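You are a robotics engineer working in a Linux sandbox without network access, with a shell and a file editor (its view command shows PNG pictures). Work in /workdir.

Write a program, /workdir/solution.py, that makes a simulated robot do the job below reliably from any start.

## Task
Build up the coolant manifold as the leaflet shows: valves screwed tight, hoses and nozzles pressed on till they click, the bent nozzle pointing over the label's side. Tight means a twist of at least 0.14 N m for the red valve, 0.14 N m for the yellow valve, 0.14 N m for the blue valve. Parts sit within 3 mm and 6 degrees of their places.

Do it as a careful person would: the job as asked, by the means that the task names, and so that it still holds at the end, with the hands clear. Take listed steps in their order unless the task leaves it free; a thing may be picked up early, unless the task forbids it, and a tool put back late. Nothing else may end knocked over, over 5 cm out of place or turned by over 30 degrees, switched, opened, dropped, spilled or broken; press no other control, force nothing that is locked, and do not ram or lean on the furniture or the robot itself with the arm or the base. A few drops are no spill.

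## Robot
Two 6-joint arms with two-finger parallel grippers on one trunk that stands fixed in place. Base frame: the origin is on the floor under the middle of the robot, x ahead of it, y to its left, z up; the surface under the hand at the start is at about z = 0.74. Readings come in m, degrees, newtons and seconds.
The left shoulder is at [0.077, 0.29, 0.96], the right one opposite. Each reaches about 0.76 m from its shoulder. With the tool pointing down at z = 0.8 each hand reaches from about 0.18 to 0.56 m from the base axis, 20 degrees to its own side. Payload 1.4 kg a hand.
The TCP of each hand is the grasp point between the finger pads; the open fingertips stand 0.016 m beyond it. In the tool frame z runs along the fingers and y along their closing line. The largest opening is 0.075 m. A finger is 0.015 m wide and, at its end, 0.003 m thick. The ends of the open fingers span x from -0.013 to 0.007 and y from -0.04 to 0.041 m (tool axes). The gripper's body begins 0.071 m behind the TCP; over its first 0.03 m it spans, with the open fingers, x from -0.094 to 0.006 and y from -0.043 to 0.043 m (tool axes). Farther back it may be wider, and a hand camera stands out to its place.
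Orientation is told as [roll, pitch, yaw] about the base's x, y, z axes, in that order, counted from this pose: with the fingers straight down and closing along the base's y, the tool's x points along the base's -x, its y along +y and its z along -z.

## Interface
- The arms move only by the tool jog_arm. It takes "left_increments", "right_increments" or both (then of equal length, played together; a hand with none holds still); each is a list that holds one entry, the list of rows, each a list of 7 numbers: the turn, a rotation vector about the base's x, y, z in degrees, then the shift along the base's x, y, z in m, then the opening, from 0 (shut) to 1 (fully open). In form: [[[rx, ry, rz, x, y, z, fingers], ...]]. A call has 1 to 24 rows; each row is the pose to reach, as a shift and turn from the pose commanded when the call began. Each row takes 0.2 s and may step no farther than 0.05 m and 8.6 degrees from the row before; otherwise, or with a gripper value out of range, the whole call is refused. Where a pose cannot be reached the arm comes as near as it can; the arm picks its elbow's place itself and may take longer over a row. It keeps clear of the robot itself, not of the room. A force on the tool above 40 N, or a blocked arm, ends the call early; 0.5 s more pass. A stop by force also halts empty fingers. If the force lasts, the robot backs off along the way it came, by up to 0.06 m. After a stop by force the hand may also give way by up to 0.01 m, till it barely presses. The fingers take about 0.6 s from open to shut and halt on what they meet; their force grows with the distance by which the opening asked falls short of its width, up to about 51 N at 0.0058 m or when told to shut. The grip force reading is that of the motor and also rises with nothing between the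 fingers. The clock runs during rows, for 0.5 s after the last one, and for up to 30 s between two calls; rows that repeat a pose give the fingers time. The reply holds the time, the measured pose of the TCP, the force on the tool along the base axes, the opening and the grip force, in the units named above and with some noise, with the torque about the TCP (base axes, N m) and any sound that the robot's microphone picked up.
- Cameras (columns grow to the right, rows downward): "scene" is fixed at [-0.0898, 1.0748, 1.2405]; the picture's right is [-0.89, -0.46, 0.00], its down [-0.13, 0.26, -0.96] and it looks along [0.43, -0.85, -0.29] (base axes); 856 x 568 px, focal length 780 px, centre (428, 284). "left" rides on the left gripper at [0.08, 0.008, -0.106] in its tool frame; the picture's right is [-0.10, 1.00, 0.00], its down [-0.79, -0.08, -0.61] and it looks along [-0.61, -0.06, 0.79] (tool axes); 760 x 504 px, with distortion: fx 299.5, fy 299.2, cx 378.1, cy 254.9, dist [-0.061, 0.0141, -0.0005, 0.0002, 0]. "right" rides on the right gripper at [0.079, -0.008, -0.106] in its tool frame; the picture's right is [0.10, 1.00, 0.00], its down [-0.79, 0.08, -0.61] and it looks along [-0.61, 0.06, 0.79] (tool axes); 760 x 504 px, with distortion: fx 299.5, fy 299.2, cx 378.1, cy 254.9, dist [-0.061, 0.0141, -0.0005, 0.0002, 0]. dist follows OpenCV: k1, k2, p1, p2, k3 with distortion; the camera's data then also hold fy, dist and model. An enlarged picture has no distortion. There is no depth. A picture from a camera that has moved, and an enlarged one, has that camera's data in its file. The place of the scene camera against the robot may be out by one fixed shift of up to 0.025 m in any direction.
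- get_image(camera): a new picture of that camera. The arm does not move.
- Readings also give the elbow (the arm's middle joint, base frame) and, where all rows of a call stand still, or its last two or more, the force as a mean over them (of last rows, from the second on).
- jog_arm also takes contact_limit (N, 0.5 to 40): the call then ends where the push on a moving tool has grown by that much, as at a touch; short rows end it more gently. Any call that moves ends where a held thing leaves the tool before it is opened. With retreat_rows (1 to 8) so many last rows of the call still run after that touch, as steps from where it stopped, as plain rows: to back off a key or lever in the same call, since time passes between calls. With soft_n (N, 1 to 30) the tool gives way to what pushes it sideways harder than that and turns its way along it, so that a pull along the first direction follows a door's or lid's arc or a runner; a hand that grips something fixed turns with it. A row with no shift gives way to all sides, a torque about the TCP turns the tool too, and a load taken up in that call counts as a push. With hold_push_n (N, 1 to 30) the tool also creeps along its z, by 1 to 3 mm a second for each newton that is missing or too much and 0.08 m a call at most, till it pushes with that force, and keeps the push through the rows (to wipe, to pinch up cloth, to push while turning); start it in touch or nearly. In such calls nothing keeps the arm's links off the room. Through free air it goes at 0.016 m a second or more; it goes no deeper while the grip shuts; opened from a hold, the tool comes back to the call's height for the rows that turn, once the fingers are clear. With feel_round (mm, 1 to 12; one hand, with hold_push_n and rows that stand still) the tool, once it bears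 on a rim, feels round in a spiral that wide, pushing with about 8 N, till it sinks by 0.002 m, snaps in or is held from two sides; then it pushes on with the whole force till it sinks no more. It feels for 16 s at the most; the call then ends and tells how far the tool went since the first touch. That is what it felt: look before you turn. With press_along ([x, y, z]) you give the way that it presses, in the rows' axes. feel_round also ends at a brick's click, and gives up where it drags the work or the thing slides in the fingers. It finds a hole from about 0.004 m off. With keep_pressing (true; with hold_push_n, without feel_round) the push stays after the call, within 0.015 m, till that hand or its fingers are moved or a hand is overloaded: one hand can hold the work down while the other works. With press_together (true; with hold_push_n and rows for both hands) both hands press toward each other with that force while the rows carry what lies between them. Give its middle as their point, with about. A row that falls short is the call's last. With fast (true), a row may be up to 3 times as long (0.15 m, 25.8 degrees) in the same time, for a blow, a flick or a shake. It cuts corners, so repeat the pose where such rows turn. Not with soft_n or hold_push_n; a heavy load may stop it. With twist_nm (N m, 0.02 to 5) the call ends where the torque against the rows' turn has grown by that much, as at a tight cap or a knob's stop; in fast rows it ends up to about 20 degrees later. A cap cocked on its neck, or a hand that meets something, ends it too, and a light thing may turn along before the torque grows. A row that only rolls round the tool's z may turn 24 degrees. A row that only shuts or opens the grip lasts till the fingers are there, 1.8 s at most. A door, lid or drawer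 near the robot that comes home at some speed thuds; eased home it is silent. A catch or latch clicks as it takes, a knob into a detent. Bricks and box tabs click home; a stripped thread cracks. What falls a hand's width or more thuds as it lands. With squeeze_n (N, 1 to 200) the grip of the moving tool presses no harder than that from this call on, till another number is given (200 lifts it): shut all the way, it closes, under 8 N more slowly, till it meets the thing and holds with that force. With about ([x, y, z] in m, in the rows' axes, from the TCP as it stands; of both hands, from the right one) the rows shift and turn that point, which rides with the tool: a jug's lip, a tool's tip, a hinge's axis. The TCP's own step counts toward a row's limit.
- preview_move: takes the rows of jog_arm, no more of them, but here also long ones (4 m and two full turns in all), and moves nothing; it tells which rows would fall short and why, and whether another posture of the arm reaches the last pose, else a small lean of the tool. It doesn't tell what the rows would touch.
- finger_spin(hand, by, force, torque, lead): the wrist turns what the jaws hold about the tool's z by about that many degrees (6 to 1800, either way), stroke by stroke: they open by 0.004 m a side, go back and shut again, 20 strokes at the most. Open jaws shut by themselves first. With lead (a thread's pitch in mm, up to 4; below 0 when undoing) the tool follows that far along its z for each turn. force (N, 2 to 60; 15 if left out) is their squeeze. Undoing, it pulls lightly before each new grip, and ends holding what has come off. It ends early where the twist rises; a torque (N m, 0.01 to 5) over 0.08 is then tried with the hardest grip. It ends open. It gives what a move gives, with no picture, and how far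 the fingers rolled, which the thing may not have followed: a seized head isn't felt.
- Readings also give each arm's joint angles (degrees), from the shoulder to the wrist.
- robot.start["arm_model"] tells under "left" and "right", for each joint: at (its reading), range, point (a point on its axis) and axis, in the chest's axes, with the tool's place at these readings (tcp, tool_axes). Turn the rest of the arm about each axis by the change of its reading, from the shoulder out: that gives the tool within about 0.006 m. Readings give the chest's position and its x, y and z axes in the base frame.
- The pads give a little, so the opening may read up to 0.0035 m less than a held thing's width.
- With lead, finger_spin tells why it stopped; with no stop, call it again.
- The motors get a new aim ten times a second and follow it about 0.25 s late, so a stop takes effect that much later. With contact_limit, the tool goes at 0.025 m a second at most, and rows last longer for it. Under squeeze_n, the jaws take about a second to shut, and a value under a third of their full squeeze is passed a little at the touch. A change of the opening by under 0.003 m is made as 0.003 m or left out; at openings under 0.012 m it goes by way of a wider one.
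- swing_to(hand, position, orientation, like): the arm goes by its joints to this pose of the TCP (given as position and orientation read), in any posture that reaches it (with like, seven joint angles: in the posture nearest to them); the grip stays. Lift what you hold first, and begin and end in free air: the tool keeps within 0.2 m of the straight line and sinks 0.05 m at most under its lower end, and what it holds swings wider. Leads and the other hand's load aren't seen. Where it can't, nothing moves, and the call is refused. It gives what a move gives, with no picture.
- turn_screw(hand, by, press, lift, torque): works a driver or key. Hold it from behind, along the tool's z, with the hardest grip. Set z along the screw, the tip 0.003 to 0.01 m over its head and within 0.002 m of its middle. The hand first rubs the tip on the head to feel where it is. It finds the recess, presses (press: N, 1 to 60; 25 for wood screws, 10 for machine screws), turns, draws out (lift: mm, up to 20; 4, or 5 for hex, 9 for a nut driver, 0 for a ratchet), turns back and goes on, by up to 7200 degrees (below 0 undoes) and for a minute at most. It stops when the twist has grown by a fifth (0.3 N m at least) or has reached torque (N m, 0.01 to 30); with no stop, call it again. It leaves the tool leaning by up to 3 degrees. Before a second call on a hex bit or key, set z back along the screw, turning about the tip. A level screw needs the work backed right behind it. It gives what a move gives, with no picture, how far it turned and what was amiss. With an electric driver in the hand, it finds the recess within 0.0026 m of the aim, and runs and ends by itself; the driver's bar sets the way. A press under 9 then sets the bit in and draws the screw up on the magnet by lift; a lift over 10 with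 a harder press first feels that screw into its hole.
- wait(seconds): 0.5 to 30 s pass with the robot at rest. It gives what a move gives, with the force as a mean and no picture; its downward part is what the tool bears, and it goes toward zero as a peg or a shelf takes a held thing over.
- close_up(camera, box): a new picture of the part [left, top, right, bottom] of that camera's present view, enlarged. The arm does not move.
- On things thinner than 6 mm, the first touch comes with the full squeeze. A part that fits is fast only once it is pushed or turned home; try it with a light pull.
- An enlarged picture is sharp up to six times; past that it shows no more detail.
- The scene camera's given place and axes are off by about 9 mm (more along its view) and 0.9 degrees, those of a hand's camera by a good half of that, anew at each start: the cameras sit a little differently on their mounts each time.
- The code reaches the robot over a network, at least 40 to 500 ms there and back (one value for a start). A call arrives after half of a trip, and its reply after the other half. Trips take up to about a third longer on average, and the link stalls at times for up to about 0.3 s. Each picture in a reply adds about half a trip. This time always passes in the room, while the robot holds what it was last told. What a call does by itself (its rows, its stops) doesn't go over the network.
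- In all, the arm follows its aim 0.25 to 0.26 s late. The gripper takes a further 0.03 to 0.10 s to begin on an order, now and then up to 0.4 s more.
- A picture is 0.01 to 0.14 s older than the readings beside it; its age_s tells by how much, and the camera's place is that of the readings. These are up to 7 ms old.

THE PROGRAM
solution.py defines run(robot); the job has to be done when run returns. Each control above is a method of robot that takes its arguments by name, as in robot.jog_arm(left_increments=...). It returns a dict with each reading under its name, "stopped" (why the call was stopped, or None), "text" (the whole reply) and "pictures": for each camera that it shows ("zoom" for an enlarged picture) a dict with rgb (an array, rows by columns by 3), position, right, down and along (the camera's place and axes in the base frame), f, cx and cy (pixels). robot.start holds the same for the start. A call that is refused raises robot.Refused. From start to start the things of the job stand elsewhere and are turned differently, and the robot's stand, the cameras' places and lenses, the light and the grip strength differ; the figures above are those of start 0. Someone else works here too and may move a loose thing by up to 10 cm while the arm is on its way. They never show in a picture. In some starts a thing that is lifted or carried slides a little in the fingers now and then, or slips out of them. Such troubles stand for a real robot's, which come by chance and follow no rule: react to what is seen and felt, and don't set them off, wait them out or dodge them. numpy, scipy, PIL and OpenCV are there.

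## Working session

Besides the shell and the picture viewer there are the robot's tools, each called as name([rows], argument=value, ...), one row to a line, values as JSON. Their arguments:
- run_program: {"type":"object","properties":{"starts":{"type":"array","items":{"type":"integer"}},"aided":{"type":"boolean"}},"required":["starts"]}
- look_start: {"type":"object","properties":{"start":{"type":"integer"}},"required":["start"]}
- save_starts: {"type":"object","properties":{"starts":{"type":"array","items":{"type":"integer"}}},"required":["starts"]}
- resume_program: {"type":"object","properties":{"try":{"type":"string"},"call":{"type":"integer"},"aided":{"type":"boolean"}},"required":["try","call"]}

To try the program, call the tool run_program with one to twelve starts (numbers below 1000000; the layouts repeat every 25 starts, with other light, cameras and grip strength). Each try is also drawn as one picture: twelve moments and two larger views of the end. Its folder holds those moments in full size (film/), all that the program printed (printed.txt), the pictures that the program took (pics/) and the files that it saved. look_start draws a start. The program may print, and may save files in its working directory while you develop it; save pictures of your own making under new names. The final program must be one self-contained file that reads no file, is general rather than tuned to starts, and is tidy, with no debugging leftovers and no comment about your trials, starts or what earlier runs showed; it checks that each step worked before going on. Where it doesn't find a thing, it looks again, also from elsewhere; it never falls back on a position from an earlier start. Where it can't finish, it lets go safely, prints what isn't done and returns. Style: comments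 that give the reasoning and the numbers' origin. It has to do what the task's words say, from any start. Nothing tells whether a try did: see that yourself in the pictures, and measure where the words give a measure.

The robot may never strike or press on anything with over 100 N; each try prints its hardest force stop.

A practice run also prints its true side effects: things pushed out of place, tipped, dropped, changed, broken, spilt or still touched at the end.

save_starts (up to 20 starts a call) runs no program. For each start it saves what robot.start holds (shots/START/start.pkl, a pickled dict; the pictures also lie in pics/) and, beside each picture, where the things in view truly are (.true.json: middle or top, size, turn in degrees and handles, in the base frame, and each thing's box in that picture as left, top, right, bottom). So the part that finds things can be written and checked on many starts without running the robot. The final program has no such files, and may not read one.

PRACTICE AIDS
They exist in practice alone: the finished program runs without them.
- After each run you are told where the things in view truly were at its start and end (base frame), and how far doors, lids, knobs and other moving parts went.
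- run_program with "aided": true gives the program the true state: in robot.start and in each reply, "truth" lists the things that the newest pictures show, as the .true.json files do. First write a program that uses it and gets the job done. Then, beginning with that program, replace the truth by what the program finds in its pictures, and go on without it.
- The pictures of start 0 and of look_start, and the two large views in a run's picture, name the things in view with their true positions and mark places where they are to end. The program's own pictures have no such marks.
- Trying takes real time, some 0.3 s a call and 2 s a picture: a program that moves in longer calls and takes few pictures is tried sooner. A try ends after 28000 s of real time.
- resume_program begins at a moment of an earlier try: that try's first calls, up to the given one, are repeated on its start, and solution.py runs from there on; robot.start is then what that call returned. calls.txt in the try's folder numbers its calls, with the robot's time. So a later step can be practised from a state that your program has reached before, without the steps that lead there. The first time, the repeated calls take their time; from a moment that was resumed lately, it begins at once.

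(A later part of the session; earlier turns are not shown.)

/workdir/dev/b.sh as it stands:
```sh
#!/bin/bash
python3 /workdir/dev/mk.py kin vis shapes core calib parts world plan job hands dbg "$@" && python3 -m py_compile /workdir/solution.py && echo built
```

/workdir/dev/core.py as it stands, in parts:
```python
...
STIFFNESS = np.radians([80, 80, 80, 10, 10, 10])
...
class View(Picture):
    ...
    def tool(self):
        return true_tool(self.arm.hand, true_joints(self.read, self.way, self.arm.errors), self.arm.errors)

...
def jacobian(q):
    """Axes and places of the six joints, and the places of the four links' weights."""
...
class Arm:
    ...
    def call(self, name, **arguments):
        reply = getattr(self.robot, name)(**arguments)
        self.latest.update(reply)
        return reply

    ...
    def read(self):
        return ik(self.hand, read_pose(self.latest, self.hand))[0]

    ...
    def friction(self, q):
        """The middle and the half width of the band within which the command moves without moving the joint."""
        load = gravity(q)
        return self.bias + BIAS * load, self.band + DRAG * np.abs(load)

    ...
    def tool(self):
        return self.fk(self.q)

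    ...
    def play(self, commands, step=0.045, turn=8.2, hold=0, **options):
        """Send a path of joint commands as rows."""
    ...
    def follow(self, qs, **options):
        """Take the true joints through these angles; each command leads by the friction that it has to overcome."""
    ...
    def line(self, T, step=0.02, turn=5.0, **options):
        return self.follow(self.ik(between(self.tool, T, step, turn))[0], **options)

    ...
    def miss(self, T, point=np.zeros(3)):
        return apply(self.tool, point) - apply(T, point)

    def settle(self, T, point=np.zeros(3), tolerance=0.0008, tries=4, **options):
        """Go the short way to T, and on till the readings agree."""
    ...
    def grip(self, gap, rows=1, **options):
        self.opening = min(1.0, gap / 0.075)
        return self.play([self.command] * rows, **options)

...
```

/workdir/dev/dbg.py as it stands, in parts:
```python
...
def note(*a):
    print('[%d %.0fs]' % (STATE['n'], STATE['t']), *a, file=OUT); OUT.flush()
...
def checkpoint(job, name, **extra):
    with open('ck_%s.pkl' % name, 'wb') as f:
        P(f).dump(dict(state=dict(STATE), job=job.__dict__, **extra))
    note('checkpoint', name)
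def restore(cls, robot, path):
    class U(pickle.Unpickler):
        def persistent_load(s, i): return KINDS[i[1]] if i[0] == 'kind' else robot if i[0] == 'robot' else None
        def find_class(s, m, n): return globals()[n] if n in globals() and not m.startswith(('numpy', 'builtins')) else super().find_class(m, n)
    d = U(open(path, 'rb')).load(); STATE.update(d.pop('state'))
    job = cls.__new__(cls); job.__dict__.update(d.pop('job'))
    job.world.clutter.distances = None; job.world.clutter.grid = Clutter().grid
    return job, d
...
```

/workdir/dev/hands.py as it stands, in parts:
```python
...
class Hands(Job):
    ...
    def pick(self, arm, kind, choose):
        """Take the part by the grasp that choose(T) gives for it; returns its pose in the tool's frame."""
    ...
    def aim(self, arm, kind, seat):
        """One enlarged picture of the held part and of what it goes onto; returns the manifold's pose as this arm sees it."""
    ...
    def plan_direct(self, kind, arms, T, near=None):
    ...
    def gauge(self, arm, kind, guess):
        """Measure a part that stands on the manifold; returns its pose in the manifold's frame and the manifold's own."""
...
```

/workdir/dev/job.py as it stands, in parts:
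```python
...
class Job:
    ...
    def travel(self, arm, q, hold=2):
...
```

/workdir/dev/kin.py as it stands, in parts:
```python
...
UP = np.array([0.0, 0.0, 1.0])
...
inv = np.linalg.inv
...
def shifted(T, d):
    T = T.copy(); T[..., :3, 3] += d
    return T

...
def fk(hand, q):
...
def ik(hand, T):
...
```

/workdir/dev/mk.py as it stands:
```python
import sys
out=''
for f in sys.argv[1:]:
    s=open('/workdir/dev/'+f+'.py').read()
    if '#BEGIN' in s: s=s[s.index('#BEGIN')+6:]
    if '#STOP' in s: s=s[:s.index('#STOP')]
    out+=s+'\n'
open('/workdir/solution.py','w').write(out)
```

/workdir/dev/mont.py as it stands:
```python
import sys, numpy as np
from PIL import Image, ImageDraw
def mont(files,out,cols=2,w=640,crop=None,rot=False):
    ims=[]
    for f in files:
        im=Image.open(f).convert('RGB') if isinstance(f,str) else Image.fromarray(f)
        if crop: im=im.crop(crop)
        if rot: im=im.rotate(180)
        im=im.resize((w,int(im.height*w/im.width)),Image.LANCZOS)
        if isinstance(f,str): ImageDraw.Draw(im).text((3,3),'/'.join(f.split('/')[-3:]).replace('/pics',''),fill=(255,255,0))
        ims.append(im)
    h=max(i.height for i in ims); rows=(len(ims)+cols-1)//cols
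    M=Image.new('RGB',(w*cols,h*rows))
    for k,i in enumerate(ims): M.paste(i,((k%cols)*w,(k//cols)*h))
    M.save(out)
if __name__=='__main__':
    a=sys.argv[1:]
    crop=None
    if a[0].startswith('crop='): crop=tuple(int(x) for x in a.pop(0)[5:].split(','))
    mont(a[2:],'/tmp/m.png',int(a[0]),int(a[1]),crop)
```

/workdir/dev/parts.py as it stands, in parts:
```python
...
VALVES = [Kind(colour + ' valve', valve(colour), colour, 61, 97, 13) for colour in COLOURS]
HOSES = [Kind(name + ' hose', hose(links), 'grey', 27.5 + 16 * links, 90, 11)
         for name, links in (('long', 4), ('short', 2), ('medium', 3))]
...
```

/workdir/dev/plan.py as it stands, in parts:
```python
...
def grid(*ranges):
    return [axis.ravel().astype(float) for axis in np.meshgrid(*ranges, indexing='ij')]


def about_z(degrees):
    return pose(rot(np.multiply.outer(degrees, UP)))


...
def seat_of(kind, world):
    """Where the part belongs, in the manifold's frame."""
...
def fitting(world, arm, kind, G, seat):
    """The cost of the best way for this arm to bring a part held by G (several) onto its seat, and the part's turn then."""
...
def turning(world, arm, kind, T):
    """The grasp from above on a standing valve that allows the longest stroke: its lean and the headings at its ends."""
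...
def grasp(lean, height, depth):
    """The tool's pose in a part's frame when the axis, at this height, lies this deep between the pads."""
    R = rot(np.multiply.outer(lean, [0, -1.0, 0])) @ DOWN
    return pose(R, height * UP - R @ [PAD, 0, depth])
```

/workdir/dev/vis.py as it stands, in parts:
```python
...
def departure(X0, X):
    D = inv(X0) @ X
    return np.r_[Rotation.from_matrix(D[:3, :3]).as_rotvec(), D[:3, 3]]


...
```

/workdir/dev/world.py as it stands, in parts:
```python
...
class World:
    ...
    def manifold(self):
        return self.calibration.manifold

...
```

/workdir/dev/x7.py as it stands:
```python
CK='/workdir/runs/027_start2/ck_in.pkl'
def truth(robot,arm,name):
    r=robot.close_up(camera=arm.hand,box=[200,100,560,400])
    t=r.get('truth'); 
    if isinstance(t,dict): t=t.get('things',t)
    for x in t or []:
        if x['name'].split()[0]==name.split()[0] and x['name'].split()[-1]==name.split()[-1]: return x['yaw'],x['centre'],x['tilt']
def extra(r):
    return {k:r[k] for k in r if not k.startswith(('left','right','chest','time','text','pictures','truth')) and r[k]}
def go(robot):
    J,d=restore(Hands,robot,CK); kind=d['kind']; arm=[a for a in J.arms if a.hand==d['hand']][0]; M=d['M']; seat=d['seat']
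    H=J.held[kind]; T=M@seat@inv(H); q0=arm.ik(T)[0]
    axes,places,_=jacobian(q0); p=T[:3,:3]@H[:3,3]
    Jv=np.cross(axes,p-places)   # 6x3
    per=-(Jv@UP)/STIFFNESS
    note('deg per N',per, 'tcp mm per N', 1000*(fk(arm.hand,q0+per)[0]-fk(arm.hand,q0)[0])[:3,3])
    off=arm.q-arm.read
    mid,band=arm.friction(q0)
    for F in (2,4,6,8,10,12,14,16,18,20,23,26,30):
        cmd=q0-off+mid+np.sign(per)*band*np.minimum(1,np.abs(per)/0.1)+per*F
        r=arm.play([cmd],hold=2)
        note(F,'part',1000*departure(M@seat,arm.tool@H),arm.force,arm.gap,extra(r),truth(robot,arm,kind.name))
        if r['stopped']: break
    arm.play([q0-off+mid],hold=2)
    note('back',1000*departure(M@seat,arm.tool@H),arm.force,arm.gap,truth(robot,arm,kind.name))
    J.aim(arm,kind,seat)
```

resume_program(try="027_start2", call=195, aided=true)

```text
start 2: the program ran to its end; ended at 450 s after 23 calls; force stops 0; side effects: coolant hose1 is still touched; picture: runs/028_start2/film.png
truly, at the start (base frame, m): red valve middle [0.33, 0.248, 0.753], turned 64.0 degrees; long jointed hose middle [0.644, -0.34, 0.798], turned -63.0 degrees; jet nozzle middle [0.451, -0.064, 0.748], turned 175.0 degrees; yellow valve middle [0.446, 0.356, 0.753], turned -123.0 degrees; short jointed hose middle [0.454, -0.282, 0.751], turned 132.0 degrees; fan nozzle middle [0.476, -0.393, 0.749], turned -67.0 degrees; blue valve middle [0.467, 0.045, 0.753], turned -65.0 degrees; medium jointed hose middle [0.656, -0.103, 0.751], turned 66.0 degrees; bent nozzle middle [0.451, 0.141, 0.749], turned -104.0 degrees; valve block middle [0.52, 0.28, 0.748], turned -90.0 degrees; hose board middle [0.617, -0.286, 0.751], turned -63.0 degrees; leaflet middle [0.721, 0.229, 0.873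], turned -84.0 degrees
truly, at the end (base frame, m): red valve middle [0.33, 0.248, 0.753], turned 64.0 degrees; long jointed hose middle [0.644, -0.34, 0.798], turned -63.0 degrees; jet nozzle middle [0.451, -0.064, 0.748], turned 175.0 degrees; yellow valve middle [0.446, 0.356, 0.753], turned -123.0 degrees; short jointed hose middle [0.529, -0.055, 0.852], turned -90.0 degrees; fan nozzle middle [0.476, -0.393, 0.749], turned -67.0 degrees; blue valve middle [0.53, -0.055, 0.804], turned -178.0 degrees; medium jointed hose middle [0.656, -0.103, 0.751], turned 66.0 degrees; bent nozzle middle [0.451, 0.141, 0.749], turned -104.0 degrees; hose board middle [0.617, -0.286, 0.751], turned -63.0 degrees; leaflet middle [0.721, 0.229, 0.873], turned -84.0 degrees; scrap tray middle [0.51, 0.51, 0.754], turned -90.0 degrees; valve block middle [0.52, 0.28, 0.748], turned -90.0 degrees; cone head middle [0.49, 0.67, 0.784], turned -90.0 degrees
```

```bash
cd /workdir; cat > /workdir/dev/last.sh <<'E'
#!/bin/bash
cd /workdir; d=$(ls -d runs/* | tail -1); echo $d; cut -c1-${1:-240} $d/out.txt;  awk '!/^(time|left_|right_|chest|###|$| time|left joints|right joints)/ && !/times; it has an f/' $d/replies.txt | cut -c1-300 | sort | uniq -c | sort -rn | head
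E
chmod +x dev/last.sh; dev/last.sh
```

```text
runs/028_start2
[195 422s] deg per N [-0.    0.35  0.2   0.38  0.74 -0.  ] tcp mm per N [-1.64 -1.64 -5.87]
[197 425s] 2 part [  4.95 -22.11  10.46  -0.43  -1.57  -0.27] [ 1.8 -3.1  8.6] 0.0213 {} (-90.0, [0.53, -0.055, 0.852], 1)
[199 427s] 4 part [  2.61 -23.73   7.36  -0.39  -1.59  -0.6 ] [ 1.7 -3.   9.5] 0.0213 {} (-90.0, [0.53, -0.055, 0.852], 1)
[201 429s] 6 part [  2.54 -23.75   7.36  -0.59  -1.39  -1.49] [ 1.  -0.6  9.5] 0.0213 {} (-90.0, [0.53, -0.055, 0.852], 1)
[203 432s] 8 part [ -0.71 -23.62   6.23  -0.69  -1.35  -2.01] [ 2.5 -0.7 12.3] 0.0213 {} (-90.0, [0.53, -0.055, 0.852], 1)
[205 434s] 10 part [ -0.24 -21.91   6.16  -0.91  -0.45  -2.51] [ 2.2 -1.6 13.1] 0.0213 {} (-90.0, [0.53, -0.055, 0.852], 1)
[207 436s] 12 part [  2.92 -20.33   7.31  -1.04   0.29  -3.4 ] [ 0.9 -0.8 14.1] 0.0213 {} (-90.0, [0.529, -0.055, 0.852], 1)
[209 438s] 14 part [  4.93 -18.55   5.27  -1.27   0.63  -4.32] [ 2.9  0.9 16.1] 0.0213 {} (-90.0, [0.529, -0.055, 0.852], 1)
[211 441s] 16 part [ 10.15 -15.3    4.37  -1.82   2.01  -5.81] [ 1.7 -1.1 18.1] 0.0213 {} (-90.0, [0.529, -0.055, 0.852], 1)
[213 443s] 18 part [ 12.02 -13.63   4.06  -1.75   2.44  -6.72] [ 2.4  0.5 20.1] 0.0213 {} (-90.0, [0.529, -0.055, 0.852], 1)
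[215 446s] 20 part [ -5.   -30.36   9.75   0.02  -0.35  -0.06] [-0.5 -0.6  2.2] 0.0213 {'stopped': 'stopped in row 3 (right hand): the arm was blocked; the commanded pose is now the measured one', 'stops so far': 1, 'stopped in row 3 (right
[217 448s] back [ -5.26 -29.83   9.33   0.05  -0.54   0.27] [-0.9 -0.4  1.9] 0.0213 (-90.0, [0.529, -0.055, 0.852], 1)
[218 448s] held short hose 0.76 [-0.7  4.7 -0.  -0.2  0.1 -0. ] [ 3.4 16.9  0.2  0.9  0.1  0.3]
[218 448s] aim 0.87 [ 0.2  6.4  0.3  0.5  1.8 -1.1] [13.8  7.5 13.9  0.2  0.9  0.3]
      2 stops so far: 1
      1 stopped in row 3 (right hand): the arm was blocked; the commanded pose is now the measured one
```

```bash
cd /workdir/dev; python3 - <<'E'
s=open('x7.py').read()
s=s[:s.index("    axes,places,_=jacobian")]+'''
    for F in (10,16,22,30):
        r=arm.call('jog_arm',**{arm.hand+'_increments':[[[0,0,0,0,0,0,0.0]]*10]},hold_push_n=F,press_along=[0,0,-1],keep_pressing=True)
        note(F,'part',1000*departure(M@seat,arm.tool@H),arm.force,arm.gap,extra(r),truth(robot,arm,kind.name))
    r=arm.call('wait',seconds=1)
    note('part',1000*departure(M@seat,arm.tool@H),arm.force,arm.gap,extra(r),truth(robot,arm,kind.name))
    J.aim(arm,kind,seat)
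'''
open('x8.py','w').write(s)
E
./b.sh x8
```

```text
built
```

resume_program(try="027_start2", call=195, aided=true)

```text
start 2: the program ran to its end; ended at 441 s after 11 calls; force stops 0; side effects: coolant hose1 is still touched; picture: runs/029_start2/film.png
truly, at the start (base frame, m): red valve middle [0.33, 0.248, 0.753], turned 64.0 degrees; long jointed hose middle [0.644, -0.34, 0.798], turned -63.0 degrees; jet nozzle middle [0.451, -0.064, 0.748], turned 175.0 degrees; yellow valve middle [0.446, 0.356, 0.753], turned -123.0 degrees; short jointed hose middle [0.454, -0.282, 0.751], turned 132.0 degrees; fan nozzle middle [0.476, -0.393, 0.749], turned -67.0 degrees; blue valve middle [0.467, 0.045, 0.753], turned -65.0 degrees; medium jointed hose middle [0.656, -0.103, 0.751], turned 66.0 degrees; bent nozzle middle [0.451, 0.141, 0.749], turned -104.0 degrees; valve block middle [0.52, 0.28, 0.748], turned -90.0 degrees; hose board middle [0.617, -0.286, 0.751], turned -63.0 degrees; leaflet middle [0.721, 0.229, 0.873], turned -84.0 degrees
truly, at the end (base frame, m): red valve middle [0.33, 0.248, 0.753], turned 64.0 degrees; long jointed hose middle [0.644, -0.34, 0.798], turned -63.0 degrees; jet nozzle middle [0.451, -0.064, 0.748], turned 175.0 degrees; yellow valve middle [0.446, 0.356, 0.753], turned -123.0 degrees; short jointed hose middle [0.532, -0.06, 0.853], turned -85.0 degrees; fan nozzle middle [0.476, -0.393, 0.749], turned -67.0 degrees; blue valve middle [0.53, -0.055, 0.804], turned -178.0 degrees; medium jointed hose middle [0.656, -0.103, 0.751], turned 66.0 degrees; bent nozzle middle [0.451, 0.141, 0.749], turned -104.0 degrees; hose board middle [0.617, -0.286, 0.751], turned -63.0 degrees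; leaflet middle [0.721, 0.229, 0.873], turned -84.0 degrees; scrap tray middle [0.51, 0.51, 0.754], turned -90.0 degrees; valve block middle [0.52, 0.28, 0.748], turned -90.0 degrees; cone head middle [0.49, 0.67, 0.784], turned -90.0 degrees
```

```bash
cd /workdir; dev/last.sh 600
```

```text
runs/029_start2
[197 426s] 10 part [ 37.23 -32.15  15.3    0.35  -0.73  -1.47] [-4.6 -6.4  7.8] 0.0213 {} (-90.0, [0.531, -0.055, 0.852], 2)
[199 430s] 16 part [  45.   -106.97   35.35    1.17   -0.93   -3.29] [-7.4 -9.5 14.4] 0.0213 {} (-89.0, [0.531, -0.057, 0.853], 6)
[201 433s] 22 part [  55.82 -185.76   63.82    1.89   -1.4    -4.27] [ -9.4 -13.6  18.5] 0.0213 {} (-87.0, [0.532, -0.059, 0.853], 11)
[203 437s] 30 part [  60.86 -300.43  119.78    3.94   -1.35   -5.46] [-11.9 -15.4  23.9] 0.0213 {} (-85.0, [0.532, -0.06, 0.853], 13)
[205 440s] part [  61.81 -302.96  121.51    4.35   -1.7    -6.35] [-20.2 -18.6  30. ] 0.0213 {} (-85.0, [0.532, -0.06, 0.853], 12)
[206 440s] held short hose 0.61 [ 0.7 64.4  0.  -0.1  0.2  0.3] [ 4.8 21.4  0.2  1.3  0.2  0.3]
[206 440s] aim 0.84 [ 0.5 11.4  0.2  1.4  4.1 -8.9] [13.1  8.6 13.9  0.2  0.8  0.5]
```

```bash
cd /workdir; grep -E '^###|right_(position|orient|force|torque|joint)|stop' runs/028_start2/replies.txt | grep -A8 -E '^### (196|212|214|216) ' | cut -c1-200; grep -c . runs/028_start2/calls.txt; tail -8 runs/028_start2/calls.txt | cut -c1-400
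```

```text
### 196 jog_arm {} 
right_position: [0.5285, -0.0598, 0.8391]
right_orientation: [1.5, -71.0, 88.5]
right_force: [1.8, -3.1, 8.6]
right_torque: [-0.06, 0.07, -0.03]
right_joint angles: [11.7, 50.7, 0.0, 83.6, 15.2, 22.2, -57.1]
### 197 close_up {'camera': 'right', 'box': [200, 100, 560, 400]} 
### 198 jog_arm {} 
right_position: [0.5284, -0.0598, 0.8386]
--
### 212 jog_arm {} 
right_position: [0.5245, -0.061, 0.8325]
right_orientation: [2.7, -70.5, 87.0]
right_force: [2.4, 0.5, 20.1]
right_torque: [0.12, 0.11, 0.05]
right_joint angles: [11.7, 50.6, 0.0, 85.3, 14.0, 22.6, -56.9]
### 213 close_up {'camera': 'right', 'box': [200, 100, 560, 400]} 
### 214 jog_arm {} 
right_position: [0.528, -0.0598, 0.8404]
right_orientation: [-1.0, -71.6, 90.8]
right_force: [-0.5, -0.6, 2.2]
right_torque: [0.02, 0.05, -0.04]
right_joint angles: [11.6, 50.2, 0.0, 85.0, 13.1, 21.8, -56.7]
stops so far: 1
stopped in row 3 (right hand): the arm was blocked; the commanded pose is now the measured one
### 215 close_up {'camera': 'right', 'box': [200, 100, 560, 400]} 
### 216 jog_arm {} 
right_position: [0.528, -0.0593, 0.8409]
right_orientation: [-1.0, -71.5, 90.8]
right_force: [-0.9, -0.4, 1.9]
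right_torque: [0.02, -0.03, 0.0]
right_joint angles: [11.7, 50.1, 0.0, 84.9, 13.2, 21.9, -56.6]
stops so far: 1
### 217 close_up {'camera': 'right', 'box': [200, 100, 560, 400]} 
### 218 close_up {'camera': 'right', 'box': [212, 122, 538, 338]} 
218
211 441.1 s close_up
212 443.0 s jog_arm
213 443.5 s close_up
214 445.8 s jog_arm
215 446.3 s close_up
216 448.1 s jog_arm
217 448.6 s close_up
218 449.3 s close_up
```

```bash
cd /workdir; rm -f /tmp/m.png; python3 dev/mont.py 2 760 runs/028_start2/v218_aim.jpg runs/029_start2/v206_aim.jpg $(ls runs/028_start2/pics/*.png | tail -3 | head -2)
```

```text
(no output)
```

View /tmp/m.png

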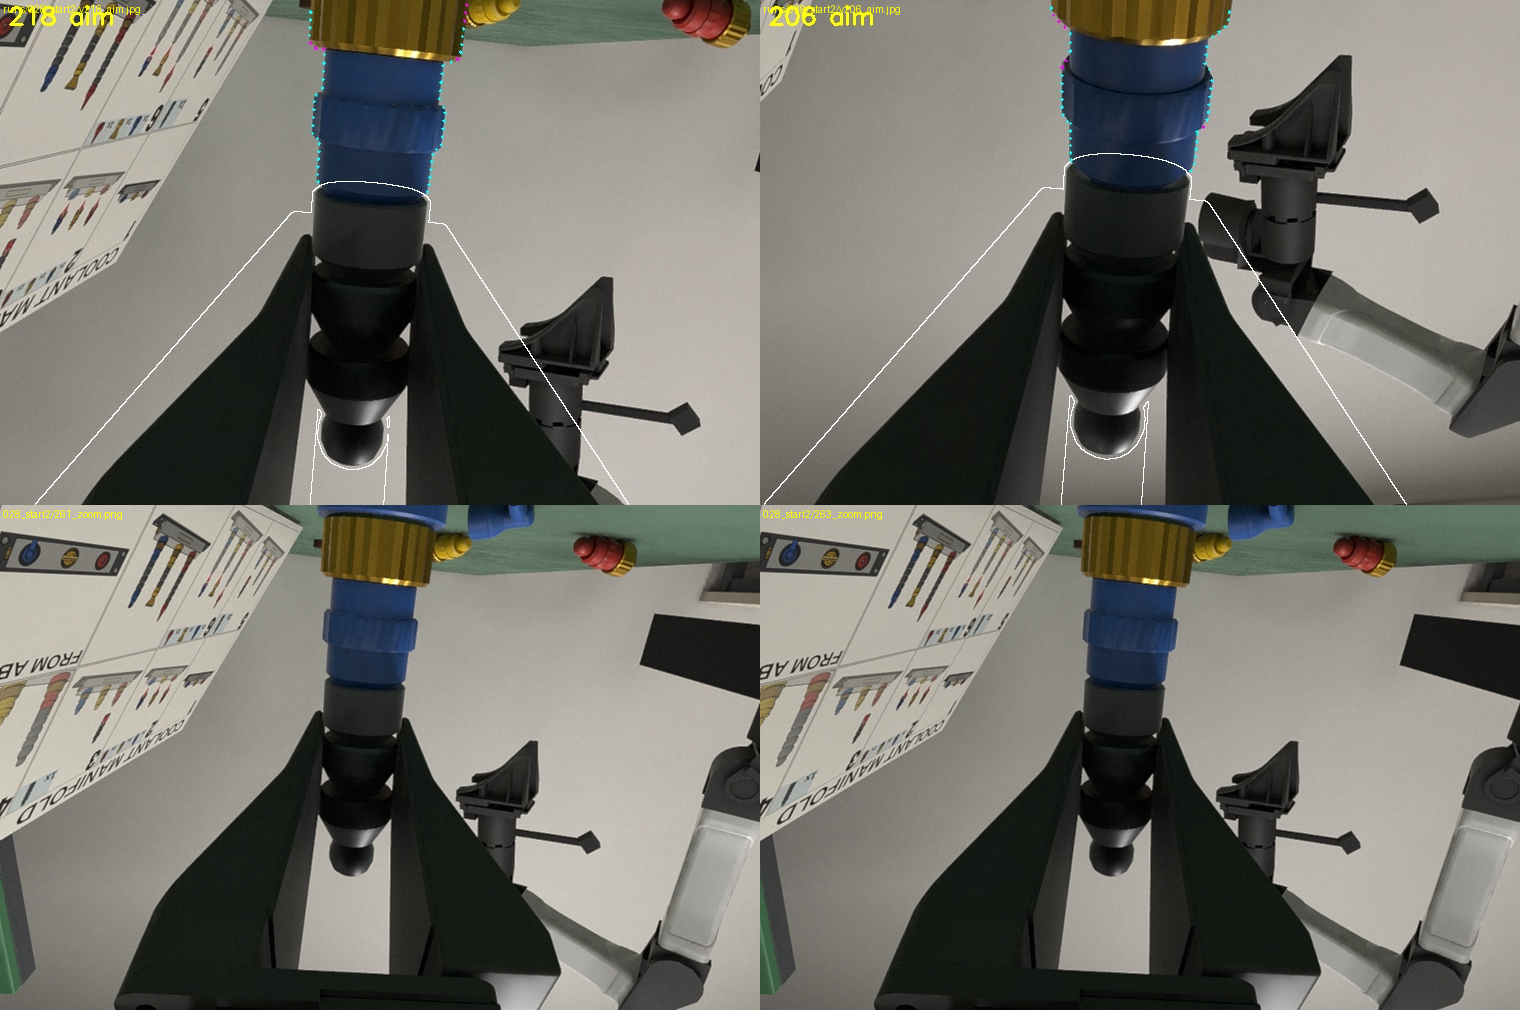

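```bash
cd /workdir/dev; python3 - <<'E'
s=open('x7.py').read()
s=s[:s.index("    for F in (2,4")]+'''
    cmd=lambda F: q0-off+mid+np.sign(per*F)*band*np.minimum(1,np.abs(per)/0.1)+per*F
    def rep(tag,r): note(tag,'part',1000*departure(M@seat,arm.tool@H),arm.force,arm.gap,r['stopped'],[k for k in extra(r) if 'stop' not in k],truth(robot,arm,kind.name))
    def pull():
        rep('pull',arm.play([cmd(-1.0)],hold=2))
        rep('down',arm.play([cmd(1.0)],hold=2))
    pull()
    for F in (10,17,24,30,36):
        r=arm.play([cmd(F),cmd(F),cmd(1.0)],hold=1,step=0.03)
        rep(F,r)
        pull()
    J.aim(arm,kind,seat)
'''
open('x8.py','w').write(s)
E
./b.sh x8
```

```text
built
```

resume_program(try="027_start2", call=195, aided=true)

```text
start 2: the program ran to its end; ended at 471 s after 35 calls; force stops 0; side effects: coolant hose1 is still touched; picture: runs/030_start2/film.png
truly, at the start (base frame, m): red valve middle [0.33, 0.248, 0.753], turned 64.0 degrees; long jointed hose middle [0.644, -0.34, 0.798], turned -63.0 degrees; jet nozzle middle [0.451, -0.064, 0.748], turned 175.0 degrees; yellow valve middle [0.446, 0.356, 0.753], turned -123.0 degrees; short jointed hose middle [0.454, -0.282, 0.751], turned 132.0 degrees; fan nozzle middle [0.476, -0.393, 0.749], turned -67.0 degrees; blue valve middle [0.467, 0.045, 0.753], turned -65.0 degrees; medium jointed hose middle [0.656, -0.103, 0.751], turned 66.0 degrees; bent nozzle middle [0.451, 0.141, 0.749], turned -104.0 degrees; valve block middle [0.52, 0.28, 0.748], turned -90.0 degrees; hose board middle [0.617, -0.286, 0.751], turned -63.0 degrees; leaflet middle [0.721, 0.229, 0.873], turned -84.0 degrees
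truly, at the end (base frame, m): red valve middle [0.33, 0.248, 0.753], turned 64.0 degrees; long jointed hose middle [0.644, -0.34, 0.798], turned -63.0 degrees; jet nozzle middle [0.451, -0.064, 0.748], turned 175.0 degrees; yellow valve middle [0.446, 0.356, 0.753], turned -123.0 degrees; short jointed hose middle [0.53, -0.055, 0.852], turned -91.0 degrees; fan nozzle middle [0.476, -0.393, 0.749], turned -67.0 degrees; blue valve middle [0.53, -0.055, 0.804], turned -178.0 degrees; medium jointed hose middle [0.656, -0.103, 0.751], turned 66.0 degrees; bent nozzle middle [0.451, 0.141, 0.749], turned -104.0 degrees; hose board middle [0.617, -0.286, 0.751], turned -63.0 degrees; leaflet middle [0.721, 0.229, 0.873], turned -84.0 degrees; scrap tray middle [0.51, 0.51, 0.754], turned -90.0 degrees; valve block middle [0.52, 0.28, 0.748], turned -90.0 degrees; cone head middle [0.49, 0.67, 0.784], turned -90.0 degrees
```

```bash
cd /workdir; dev/last.sh 600
```

```text
runs/030_start2
[195 422s] deg per N [-0.    0.35  0.2   0.38  0.74 -0.  ] tcp mm per N [-1.64 -1.64 -5.87]
[197 425s] pull part [16.94  3.28 -0.92  0.22 -1.24  1.66] [ 1.3 -2.5 -1.7] 0.0213 None [] (-91.0, [0.53, -0.054, 0.853], 1)
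[199 427s] down part [  5.2  -13.05   3.73   0.01  -1.18   0.67] [ 2.4 -0.5  5.7] 0.0213 None [] (-91.0, [0.53, -0.055, 0.852], 0)
[201 430s] 10 part [  3.2  -14.82   5.77   0.24  -1.12   0.58] [ 2.3 -2.8  5.9] 0.0213 None [] (-91.0, [0.53, -0.055, 0.852], 0)
[203 433s] pull part [  6.38 -15.72   1.86   0.1   -0.63   1.38] [ 0.5 -2.4 -2.2] 0.0213 None [] (-91.0, [0.53, -0.055, 0.853], 0)
[205 435s] down part [  1.58 -18.23   4.28  -0.09  -1.46   0.51] [ 1.6 -2.6  6.3] 0.0213 None [] (-91.0, [0.53, -0.055, 0.852], 1)
[207 439s] 17 part [ -1.88 -21.67   4.84  -0.13  -1.42   0.35] [ 0.3 -0.7  5.6] 0.0213 None [] (-91.0, [0.53, -0.055, 0.852], 1)
[209 442s] pull part [ -1.83 -23.43   3.3   -0.29  -0.75   1.32] [-0.3 -1.1 -1.8] 0.0213 None [] (-91.0, [0.53, -0.055, 0.853], 1)
[211 444s] down part [ -1.8  -19.87   3.13  -0.26  -1.43   0.78] [ 2.  -0.6  4.6] 0.0213 None [] (-91.0, [0.53, -0.055, 0.852], 1)
[213 448s] 24 part [ -2.34 -19.86   3.23  -0.16  -1.43   0.57] [ 0.3 -0.3  5.9] 0.0213 None [] (-91.0, [0.53, -0.055, 0.852], 1)
[215 451s] pull part [ -1.74 -21.54   3.28  -0.34  -0.92   1.17] [-1.3 -1.1 -1.8] 0.0213 None [] (-91.0, [0.53, -0.055, 0.853], 1)
[217 453s] down part [ 5.26 -9.52  0.3  -0.54 -1.02  0.61] [ 0.9 -0.5  3.7] 0.0213 None [] (-91.0, [0.53, -0.055, 0.852], 1)
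[219 457s] 30 part [ 2.95 -7.45  1.82 -0.88 -0.23 -0.78] [-0.6  0.5  1. ] 0.0213 stopped in row 10 (right hand): the arm was blocked; the commanded pose is now the measured one [] (-91.0, [0.53, -0.055, 0.852], 1)
[221 459s] pull part [ 1.8  -8.29  0.79 -0.88 -0.33  0.19] [0.9 0.6 0.3] 0.0213 None [] (-91.0, [0.53, -0.055, 0.852], 1)
[223 462s] down part [ 0.1  -6.    1.37 -0.63 -1.2  -0.23] [ 0.  -0.5  5.9] 0.0213 None [] (-91.0, [0.53, -0.055, 0.852], 1)
[225 465s] 36 part [ 11.53 -14.65   0.26  -1.45  -0.6   -1.99] [-0.2 -0.5  1.8] 0.0213 stopped in row 8 (right hand): the arm was blocked; the commanded pose is now the measured one [] (-91.0, [0.53, -0.055, 0.852], 0)
[227 467s] pull part [  9.5  -21.7    4.9    0.16  -0.27   0.4 ] [ 0.3 -1.  -1.2] 0.0213 None [] (-91.0, [0.53, -0.055, 0.852], 0)
[229 470s] down part [  8.44 -18.31   3.11  -0.    -1.1   -0.76] [-0.7 -0.9  7.8] 0.0213 None [] (-91.0, [0.53, -0.055, 0.852], 0)
[230 470s] held short hose 0.77 [-0.7  4.8 -0.  -0.3  0.1 -0. ] [ 3.4 16.2  0.2  0.9  0.1  0.3]
[230 470s] aim 0.84 [ 0.2  7.3  0.4  0.7  1.8 -2.3] [13.7  7.4 13.9  0.1  0.9  0.2]
      3 stops so far: 2
      3 stops so far: 1
      1 stopped in row 8 (right hand): the arm was blocked; the commanded pose is now the measured one
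      1 stopped in row 10 (right hand): the arm was blocked; the commanded pose is now the measured one
```

```bash
cd /workdir/dev; python3 - <<'E'
s=open('x8.py').read()
s=s[:s.index("    pull()\n    for F")]+'''
    for F in (-2,-4,-6,-9,-12):
        rep(F,arm.play([cmd(F)],hold=2,step=0.015))
        if departure(M@seat,arm.tool@H)[5]>0.012: break
    J.aim(arm,kind,seat)
'''
open('x9.py','w').write(s)
E
./b.sh x9
```

```text
built
```

resume_program(try="027_start2", call=195, aided=true)

```text
start 2: the program ran to its end; ended at 431 s after 7 calls; force stops 0; side effects: coolant hose1 is still touched; picture: runs/031_start2/film.png
truly, at the start (base frame, m): red valve middle [0.33, 0.248, 0.753], turned 64.0 degrees; long jointed hose middle [0.644, -0.34, 0.798], turned -63.0 degrees; jet nozzle middle [0.451, -0.064, 0.748], turned 175.0 degrees; yellow valve middle [0.446, 0.356, 0.753], turned -123.0 degrees; short jointed hose middle [0.454, -0.282, 0.751], turned 132.0 degrees; fan nozzle middle [0.476, -0.393, 0.749], turned -67.0 degrees; blue valve middle [0.467, 0.045, 0.753], turned -65.0 degrees; medium jointed hose middle [0.656, -0.103, 0.751], turned 66.0 degrees; bent nozzle middle [0.451, 0.141, 0.749], turned -104.0 degrees; valve block middle [0.52, 0.28, 0.748], turned -90.0 degrees; hose board middle [0.617, -0.286, 0.751], turned -63.0 degrees; leaflet middle [0.721, 0.229, 0.873], turned -84.0 degrees
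truly, at the end (base frame, m): red valve middle [0.33, 0.248, 0.753], turned 64.0 degrees; long jointed hose middle [0.644, -0.34, 0.798], turned -63.0 degrees; jet nozzle middle [0.451, -0.064, 0.748], turned 175.0 degrees; yellow valve middle [0.446, 0.356, 0.753], turned -123.0 degrees; short jointed hose middle [0.54, -0.047, 0.892], turned -89.0 degrees; fan nozzle middle [0.476, -0.393, 0.749], turned -67.0 degrees; blue valve middle [0.53, -0.055, 0.804], turned -178.0 degrees; medium jointed hose middle [0.656, -0.103, 0.751], turned 66.0 degrees; bent nozzle middle [0.451, 0.141, 0.749], turned -104.0 degrees; hose board middle [0.617, -0.286, 0.751], turned -63.0 degrees; leaflet middle [0.721, 0.229, 0.873], turned -84.0 degrees; scrap tray middle [0.51, 0.51, 0.754], turned -90.0 degrees; valve block middle [0.52, 0.28, 0.748], turned -90.0 degrees; cone head middle [0.49, 0.67, 0.784], turned -90.0 degrees
```

```bash
cd /workdir; dev/last.sh 600
```

```text
runs/031_start2
[195 422s] deg per N [-0.    0.35  0.2   0.38  0.74 -0.  ] tcp mm per N [-1.64 -1.64 -5.87]
[197 425s] -2 part [17.53 -2.18  1.72  0.07 -1.51  2.26] [ 1.4 -2.5 -2.5] 0.0213 None [] (-91.0, [0.531, -0.054, 0.853], 1)
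[199 428s] -4 part [18.23 -6.87 -1.8   0.33 -1.39  6.85] [ 0.9 -3.1 -2.6] 0.0213 None [] (-91.0, [0.531, -0.054, 0.857], 1)
[201 430s] -6 part [-90.42 -83.41  33.21   8.89 -13.57  40.2 ] [ 1.6 -0.2 -1.5] 0.0213 None [] (-89.0, [0.54, -0.047, 0.892], 7)
[202 430s] held short hose 1.0 [-2.5  0.1 -0.   0.5  0.1  0.3] [ 5.3 23.6  0.2  1.1  0.2  0.2]
[202 430s] aim 0.88 [ 2.5 11.9  5.8  0.1  1.8 -0.7] [4.2 6.1 4.7 0.3 1.1 0.2]
```

```bash
cd /workdir/dev; python3 - <<'E'
s=open('x8.py').read()
s=s[:s.index("    pull()\n    for F")]+'''
    for F in (4,8,12,16,20,24):
        rep('push %d'%F,arm.play([cmd(F)],hold=1,step=0.03))
        arm.play([cmd(0.5)],step=0.03)
        rep('pull',arm.play([cmd(-4.2)],hold=3,step=0.015))
        rep('down',arm.play([cmd(1)],hold=2,step=0.01))
'''
open('x9.py','w').write(s)
E
./b.sh x9
```

```text
built
```

resume_program(try="027_start2", call=195, aided=true)

```text
start 2: the program ran to its end; ended at 493 s after 42 calls; force stops 0; side effects: coolant hose1 is still touched; picture: runs/032_start2/film.png
truly, at the start (base frame, m): red valve middle [0.33, 0.248, 0.753], turned 64.0 degrees; long jointed hose middle [0.644, -0.34, 0.798], turned -63.0 degrees; jet nozzle middle [0.451, -0.064, 0.748], turned 175.0 degrees; yellow valve middle [0.446, 0.356, 0.753], turned -123.0 degrees; short jointed hose middle [0.454, -0.282, 0.751], turned 132.0 degrees; fan nozzle middle [0.476, -0.393, 0.749], turned -67.0 degrees; blue valve middle [0.467, 0.045, 0.753], turned -65.0 degrees; medium jointed hose middle [0.656, -0.103, 0.751], turned 66.0 degrees; bent nozzle middle [0.451, 0.141, 0.749], turned -104.0 degrees; valve block middle [0.52, 0.28, 0.748], turned -90.0 degrees; hose board middle [0.617,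 -0.286, 0.751], turned -63.0 degrees; leaflet middle [0.721, 0.229, 0.873], turned -84.0 degrees
truly, at the end (base frame, m): red valve middle [0.33, 0.248, 0.753], turned 64.0 degrees; long jointed hose middle [0.644, -0.34, 0.798], turned -63.0 degrees; jet nozzle middle [0.451, -0.064, 0.748], turned 175.0 degrees; yellow valve middle [0.446, 0.356, 0.753], turned -123.0 degrees; short jointed hose middle [0.53, -0.055, 0.852], turned -91.0 degrees; fan nozzle middle [0.476, -0.393, 0.749], turned -67.0 degrees; blue valve middle [0.53, -0.055, 0.804], turned -178.0 degrees; medium jointed hose middle [0.656, -0.103, 0.751], turned 66.0 degrees; bent nozzle middle [0.451, 0.141, 0.749], turned -104.0 degrees; hose board middle [0.617, -0.286, 0.751], turned -63.0 degrees; leaflet middle [0.721, 0.229, 0.873], turned -84.0 degrees; scrap tray middle [0.51, 0.51, 0.754], turned -90.0 degrees; valve block middle [0.52, 0.28, 0.748], turned -90.0 degrees; cone head middle [0.49, 0.67, 0.784], turned -90.0 degrees
```

```bash
cd /workdir; dev/last.sh 600
```

```text
runs/032_start2
[195 422s] deg per N [-0.    0.35  0.2   0.38  0.74 -0.  ] tcp mm per N [-1.64 -1.64 -5.87]
[197 425s] push 4 part [  2.57 -18.68   9.1   -0.56  -1.52  -0.72] [ 0.4 -2.7 10.1] 0.0213 None [] (-90.0, [0.53, -0.055, 0.852], 1)
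[200 430s] pull part [ 10.12 -29.32   4.1    0.09  -1.35   5.99] [-1.  -3.3 -3. ] 0.0213 None [] (-91.0, [0.53, -0.055, 0.857], 1)
[202 434s] down part [14.06 -4.39 -4.12 -0.24 -0.71  0.65] [0.5 0.6 5.2] 0.0213 None [] (-91.0, [0.53, -0.055, 0.852], 1)
[204 436s] push 8 part [15.24  2.43 -6.06 -1.16 -0.55 -1.99] [ 1.4 -1.3 11.5] 0.0213 None [] (-91.0, [0.53, -0.055, 0.852], 1)
[207 441s] pull part [  3.57 -14.99  -1.3    0.13  -1.06   5.28] [-1.9 -2.5 -2.7] 0.0213 None [] (-91.0, [0.53, -0.055, 0.856], 0)
[209 445s] down part [ 1.17 -0.65 -0.13 -0.92 -0.85  0.8 ] [0.6 0.8 3.7] 0.0213 None [] (-91.0, [0.53, -0.055, 0.852], 1)
[211 447s] push 12 part [ 7.12  9.56 -4.43 -2.   -0.12 -3.44] [ 0.8  0.9 15. ] 0.0213 None [] (-91.0, [0.529, -0.055, 0.852], 1)
[214 452s] pull part [ -0.56 -17.01   2.8    0.07  -1.06   5.23] [-1.7 -2.9 -3. ] 0.0213 None [] (-91.0, [0.53, -0.055, 0.856], 1)
[216 456s] down part [ 0.96 -2.23 -3.4  -0.61 -0.64  0.8 ] [1.6 0.5 1.3] 0.0213 None [] (-91.0, [0.529, -0.055, 0.852], 1)
[218 459s] push 16 part [13.36 11.17 -6.98 -2.03  1.26 -5.14] [ 1.  -0.9 18.5] 0.0213 None [] (-91.0, [0.529, -0.055, 0.852], 1)
[221 464s] pull part [ -2.52 -22.28   3.05  -0.03  -1.09   5.98] [-1.2 -2.5 -3.2] 0.0213 None [] (-91.0, [0.53, -0.055, 0.857], 1)
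[223 468s] down part [ 2.75 -0.53 -3.53 -0.46 -0.78  1.1 ] [1.1 0.6 1.2] 0.0213 None [] (-91.0, [0.53, -0.055, 0.852], 1)
[225 471s] push 20 part [ 3.75 -0.09 -4.84 -0.72 -0.42 -0.42] [ 0.2 -0.8  2.2] 0.0213 stopped in row 6 (right hand): the arm was blocked; the commanded pose is now the measured one [] (-91.0, [0.53, -0.055, 0.852], 1)
[228 476s] pull part [ -4.62 -13.69   3.55  -0.38  -0.85   3.62] [ 0.  -1.4 -2.2] 0.0213 None [] (-91.0, [0.53, -0.055, 0.855], 1)
[230 480s] down part [ 0.3  -0.68  0.23 -0.59 -0.46  0.22] [0.8 0.9 3.6] 0.0213 None [] (-91.0, [0.529, -0.055, 0.852], 1)
[232 483s] push 24 part [11.22 -7.56 -1.26 -1.18 -0.3  -1.78] [ 0.8 -0.1  1.4] 0.0213 stopped in row 6 (right hand): the arm was blocked; the commanded pose is now the measured one [] (-91.0, [0.53, -0.055, 0.852], 0)
[235 488s] pull part [  5.07 -17.05   3.5    0.07  -0.75   1.77] [-0.4 -1.9 -2.5] 0.0213 None [] (-91.0, [0.53, -0.055, 0.853], 0)
[237 492s] down part [  6.6  -11.27   0.05  -0.61  -0.88  -0.21] [-0.5  0.4  6.6] 0.0213 None [] (-91.0, [0.53, -0.055, 0.852], 0)
      4 stops so far: 2
      4 stops so far: 1
      2 stopped in row 6 (right hand): the arm was blocked; the commanded pose is now the measured one
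```

```bash
cd /workdir/dev; python3 - <<'E'
s=open('x8.py').read()
s=s[:s.index("    H=J.held[kind]; T=M@seat")]+'''
    P=M@seat
    lean,heading=grid(np.arange(0,60,5),np.arange(-170,171,10))
    G=about_z(heading)@grasp(lean,0.0365,0.005); tool=P@G
    q,margin=arm.ik(np.stack([tool,shifted(tool,0.04*UP)])); margin=margin.min(0)
    axes,places,_=jacobian(q[0]); p=P[:3,3]-tool[:,:3,3]
    pers=-(np.cross(axes,p[:,None]-places)@UP)/STIFFNESS
    cost=np.where(margin>6,np.abs(pers).max(1),9); i=cost.argmin(); note(lean[i],heading[i],pers[i],q[0,i],margin[i])
    arm.grip(0.04,rows=2); J.held={}
    arm.line(shifted(arm.tool,0.07*UP))
    J.world.built[kind]=seat
    J.travel(arm,q[1,i])
    T,M=J.gauge(arm,kind,seat); note(1000*departure(seat,T))
    T=M@seat@G[i]
    for h in (0.02,0.008,0): arm.settle(shifted(T,h*UP),tolerance=0.0012,tries=2)
    arm.grip(0,rows=3); H=inv(arm.tool)@M@seat; q0=arm.q; per=pers[i]
    checkpoint(J,'top',kind=kind,hand=arm.hand,M=M,seat=seat,H=H,per=per)
    off=arm.q-arm.read
    mid,band=arm.friction(q0)
    cmd=lambda F: q0-off+mid+np.sign(per*F)*band*np.minimum(1,np.abs(per)/0.1)+per*F
    def rep(tag,r): note(tag,'part',1000*departure(M@seat,arm.tool@H),arm.force,arm.gap,r['stopped'],[k for k in extra(r) if 'stop' not in k],truth(robot,arm,kind.name))
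    for F in (4,10,16,20,24,28,32,35):
        r=arm.play([cmd(F)],hold=2,step=0.03); rep('push %d'%F,r)
        if r['stopped']: break
    arm.play([cmd(0.5)],step=0.03)
    rep('pull',arm.play([cmd(-4.5)],hold=3,step=0.015))
    rep('down',arm.play([cmd(1)],hold=2,step=0.01))
'''
open('x10.py','w').write(s)
E
./b.sh x10
```

```text
built
```

resume_program(try="027_start2", call=195, aided=true)

```text
start 2: the program ran to its end; ended at 468 s after 28 calls; force stops 0; side effects: coolant hose1 is still touched; picture: runs/033_start2/film.png
truly, at the start (base frame, m): red valve middle [0.33, 0.248, 0.753], turned 64.0 degrees; long jointed hose middle [0.644, -0.34, 0.798], turned -63.0 degrees; jet nozzle middle [0.451, -0.064, 0.748], turned 175.0 degrees; yellow valve middle [0.446, 0.356, 0.753], turned -123.0 degrees; short jointed hose middle [0.454, -0.282, 0.751], turned 132.0 degrees; fan nozzle middle [0.476, -0.393, 0.749], turned -67.0 degrees; blue valve middle [0.467, 0.045, 0.753], turned -65.0 degrees; medium jointed hose middle [0.656, -0.103, 0.751], turned 66.0 degrees; bent nozzle middle [0.451, 0.141, 0.749], turned -104.0 degrees; valve block middle [0.52, 0.28, 0.748], turned -90.0 degrees; hose board middle [0.617, -0.286, 0.751], turned -63.0 degrees; leaflet middle [0.721, 0.229, 0.873], turned -84.0 degrees
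truly, at the end (base frame, m): red valve middle [0.33, 0.248, 0.753], turned 64.0 degrees; long jointed hose middle [0.644, -0.34, 0.798], turned -63.0 degrees; jet nozzle middle [0.451, -0.064, 0.748], turned 175.0 degrees; yellow valve middle [0.446, 0.356, 0.753], turned -123.0 degrees; short jointed hose middle [0.53, -0.055, 0.852], turned -89.0 degrees; fan nozzle middle [0.476, -0.393, 0.749], turned -67.0 degrees; blue valve middle [0.53, -0.055, 0.804], turned -178.0 degrees; medium jointed hose middle [0.656, -0.103, 0.751], turned 66.0 degrees; bent nozzle middle [0.451, 0.141, 0.749], turned -104.0 degrees; hose board middle [0.617, -0.286, 0.751], turned -63.0 degrees; leaflet middle [0.721, 0.229, 0.873], turned -84.0 degrees; valve block middle [0.52, 0.28, 0.748], turned -90.0 degrees; scrap tray middle [0.51, 0.51, 0.754], turned -90.0 degrees; cone head middle [0.49, 0.67, 0.784], turned -90.0 degrees
```

```bash
cd /workdir; dev/last.sh 600
```

```text
runs/033_start2
[195 422s] 35.0 -130.0 [-0.    0.36  0.2   0.16 -0.35  0.  ] [35.34 56.64 49.76 63.67 33.52 72.15] 6.450795853889913
[199 432s] gauge [0.96 0.76] [17.3 -6.3  0.1  1.2  1.2  0.8]
[199 432s] [17.28 -6.26  0.12  1.18  1.24  0.82]
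[206 445s] checkpoint top
[208 447s] push 4 part [ 3.65 -0.76  4.25  1.15  1.12 -1.33] [-1.3 -2.9  5.3] 0.0211 None [] (-89.0, [0.53, -0.055, 0.852], 0)
[210 449s] push 10 part [10.31 -1.28  4.46  1.47  2.18 -2.91] [ 0.2 -0.8 11.6] 0.0211 None [] (-89.0, [0.53, -0.055, 0.852], 0)
[212 452s] push 16 part [16.64  0.45  5.56  1.13  3.64 -4.48] [-0.5 -0.7 17.9] 0.0211 None [] (-89.0, [0.53, -0.055, 0.852], 0)
[214 454s] push 20 part [20.76  2.37  5.71  0.34  4.12 -6.36] [ 0.3 -0.4 21. ] 0.0211 None [] (-89.0, [0.53, -0.055, 0.852], 0)
[216 456s] push 24 part [27.65  7.42  6.57 -0.6   5.81 -9.61] [-1.1 -0.5 25.3] 0.0211 None [] (-89.0, [0.53, -0.055, 0.852], 0)
[218 458s] push 28 part [ 5.2   2.56  2.38  0.4   0.85 -1.77] [-0.4  0.3  4.6] 0.0211 stopped in row 3 (right hand): the arm was blocked; the commanded pose is now the measured one [] (-89.0, [0.53, -0.055, 0.852], 0)
[221 463s] pull part [-0.16  3.31  2.34 -0.47  0.3   1.56] [-0.7 -0.3 -1.3] 0.0211 None [] (-89.0, [0.53, -0.055, 0.854], 0)
[223 467s] down part [ 4.36  2.54  3.98  0.75  1.19 -1.43] [1.9 0.5 7.2] 0.0211 None [] (-89.0, [0.53, -0.055, 0.852], 0)
      4 stops so far: 1
      1 stopped in row 3 (right hand): the arm was blocked; the commanded pose is now the measured one
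```

```bash
cd /workdir/dev; python3 - <<'E'
s=open('x8.py').read()
s=s[:s.index("def go(robot)")].replace("027_start2/ck_in","023_start2/ck_survey")+'''
def twist(arm,p):
    return (np.array(arm.latest[arm.hand+'_torque'])+np.cross(arm.tool[:3,3]-p,arm.force))[2]
def put(J,kind,low):
    p=J.plan_direct(kind,J.arms,J.world.loose[kind]); note(kind.name,p and (p[0],p[1].hand,p[5])); arm=p[1]
    J.pick(arm,kind,lambda T,near=None: J.plan_direct(kind,[arm],T,near)[2:5])
    seat=seat_of(kind,J.world)
    c,turn=fitting(J.world,arm,kind,inv(J.held[kind])[None],J.world.manifold@seat); note('fitting',c,turn)
    seat=seat@about_z(turn[0])
    J.travel(arm,arm.ik(shifted(J.world.manifold@seat@inv(J.held[kind]),0.04*UP))[0],hold=1)
    M=J.world.manifold
    for h in (0.024,0.016):
        H=J.held[kind]; T=shifted(M@seat@inv(H),h*UP)
        arm.settle(T,H[:3,3],tolerance=0.003 if h>0.02 else 0.001); note('settled',1000*arm.miss(T,H[:3,3]))
        M=J.aim(arm,kind,seat)
    H=J.held[kind]
    for h in np.arange(0.013,low-0.0001,-0.003):
        T=shifted(M@seat@inv(H),h*UP); arm.settle(T,H[:3,3],tolerance=0.0008,tries=3 if h>0.012 else 1)
        note(round(h*1000),'part in seat frame',1000*departure(M@seat,arm.tool@H),arm.force,J.latest['stopped'],extra(J.latest))
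    return arm,M,seat
def screw(J,arm,kind,M):
    tool=arm.tool; arm.grip(0.038,rows=2); J.held={}
    base=seat_of(kind,J.world); h=0.005
    V=M@shifted(base,h*UP); _,lean,a,b=turning(J.world,arm,kind,V); note('turning',lean,a,b)
    G=grasp(lean,0.040,0.005); now=np.degrees(np.arctan2(*(-(inv(V)@arm.tool)[1::-1,0])))
    at=lambda hd,dz=0: shifted(V@about_z(np.asarray(hd,float))@G,np.multiply.outer(dz,UP))
    cur=np.clip(now,b,a); arm.line(at(cur)); free=[]
    for n in range(25):
        arm.follow(arm.ik(at(np.linspace(cur,a,int(abs(cur-a)/7.5)+2)))[0],hold=2)
        if n%4==0:
            T,M=J.gauge(arm,kind,shifted(base,h*UP)); h=T[2,3]-base[2,3]; note('HEIGHT',round(h*1000,2))
        V=M@shifted(base,h*UP)
        arm.settle(at(a),tolerance=0.002,tries=1)
        arm.grip(0.0,rows=2,squeeze_n=30)
        hd=np.linspace(a,b,int((a-b)/7.5)+2)[1:]
        r=arm.follow(arm.ik(at(hd,-0.0015-(a-hd)/360*0.0015))[0],hold=1)
        t=twist(arm,V[:3,3]); note('  ',n,round(t,2),arm.gap,arm.force,r['stopped']); h=max(0,h-(a-b)/360*0.0015)
        cur=b; arm.grip(0.038,rows=1)
        if n>2 and t>np.median(free)+0.2: break
        free.append(t)
    T,M=J.gauge(arm,kind,base); note('HEIGHT',1000*(T[2,3]-base[2,3]))
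    J.world.built[kind]=base
    arm.opening=0.04/0.075; arm.line(shifted(arm.tool,0.06*UP),squeeze_n=200)
def go(robot):
    J,d=restore(Hands,robot,CK); kind=VALVES[1]
    arm,M,seat=put(J,kind,0.001); screw(J,arm,kind,M)
    checkpoint(J,'screwed')
    kind=HOSES[1]
    arm,M,seat=put(J,kind,-0.002)
    checkpoint(J,'in',kind=kind,hand=arm.hand,M=M,seat=seat)
    H=J.held[kind]; T=M@seat@inv(H); q0=arm.ik(T)[0]
    axes,places,_=jacobian(q0); p=T[:3,:3]@H[:3,3]
    per=-(np.cross(axes,p-places)@UP)/STIFFNESS
    note('deg per N',per, 'tcp mm per N', 1000*(fk(arm.hand,q0+per)[0]-fk(arm.hand,q0)[0])[:3,3])
    off=arm.q-arm.read
    mid,band=arm.friction(q0)
    cmd=lambda F: q0-off+mid+np.sign(per*F)*band*np.minimum(1,np.abs(per)/0.1)+per*F
    def rep(tag,r): note(tag,'part',1000*departure(M@seat,arm.tool@H),arm.force,arm.gap,r['stopped'],extra(r),truth(robot,arm,kind.name))
    for F in (2,4,6,8,10,12,14,16,18,20):
        r=arm.play([cmd(F)],hold=2,step=0.03); rep('push %d'%F,r)
        if r['stopped']: break
    arm.play([cmd(0.5)],step=0.03)
    rep('pull',arm.play([cmd(-4.5)],hold=3,step=0.015))
    rep('down',arm.play([cmd(1)],hold=2,step=0.01))
'''
open('x11.py','w').write(s)
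E
./b.sh x11; grep checkpoint ../runs/023_start2/out.txt
```

```text
built
[47 86s] checkpoint survey
[57 122s] checkpoint picked
[63 134s] checkpoint over
[71 146s] checkpoint in
```

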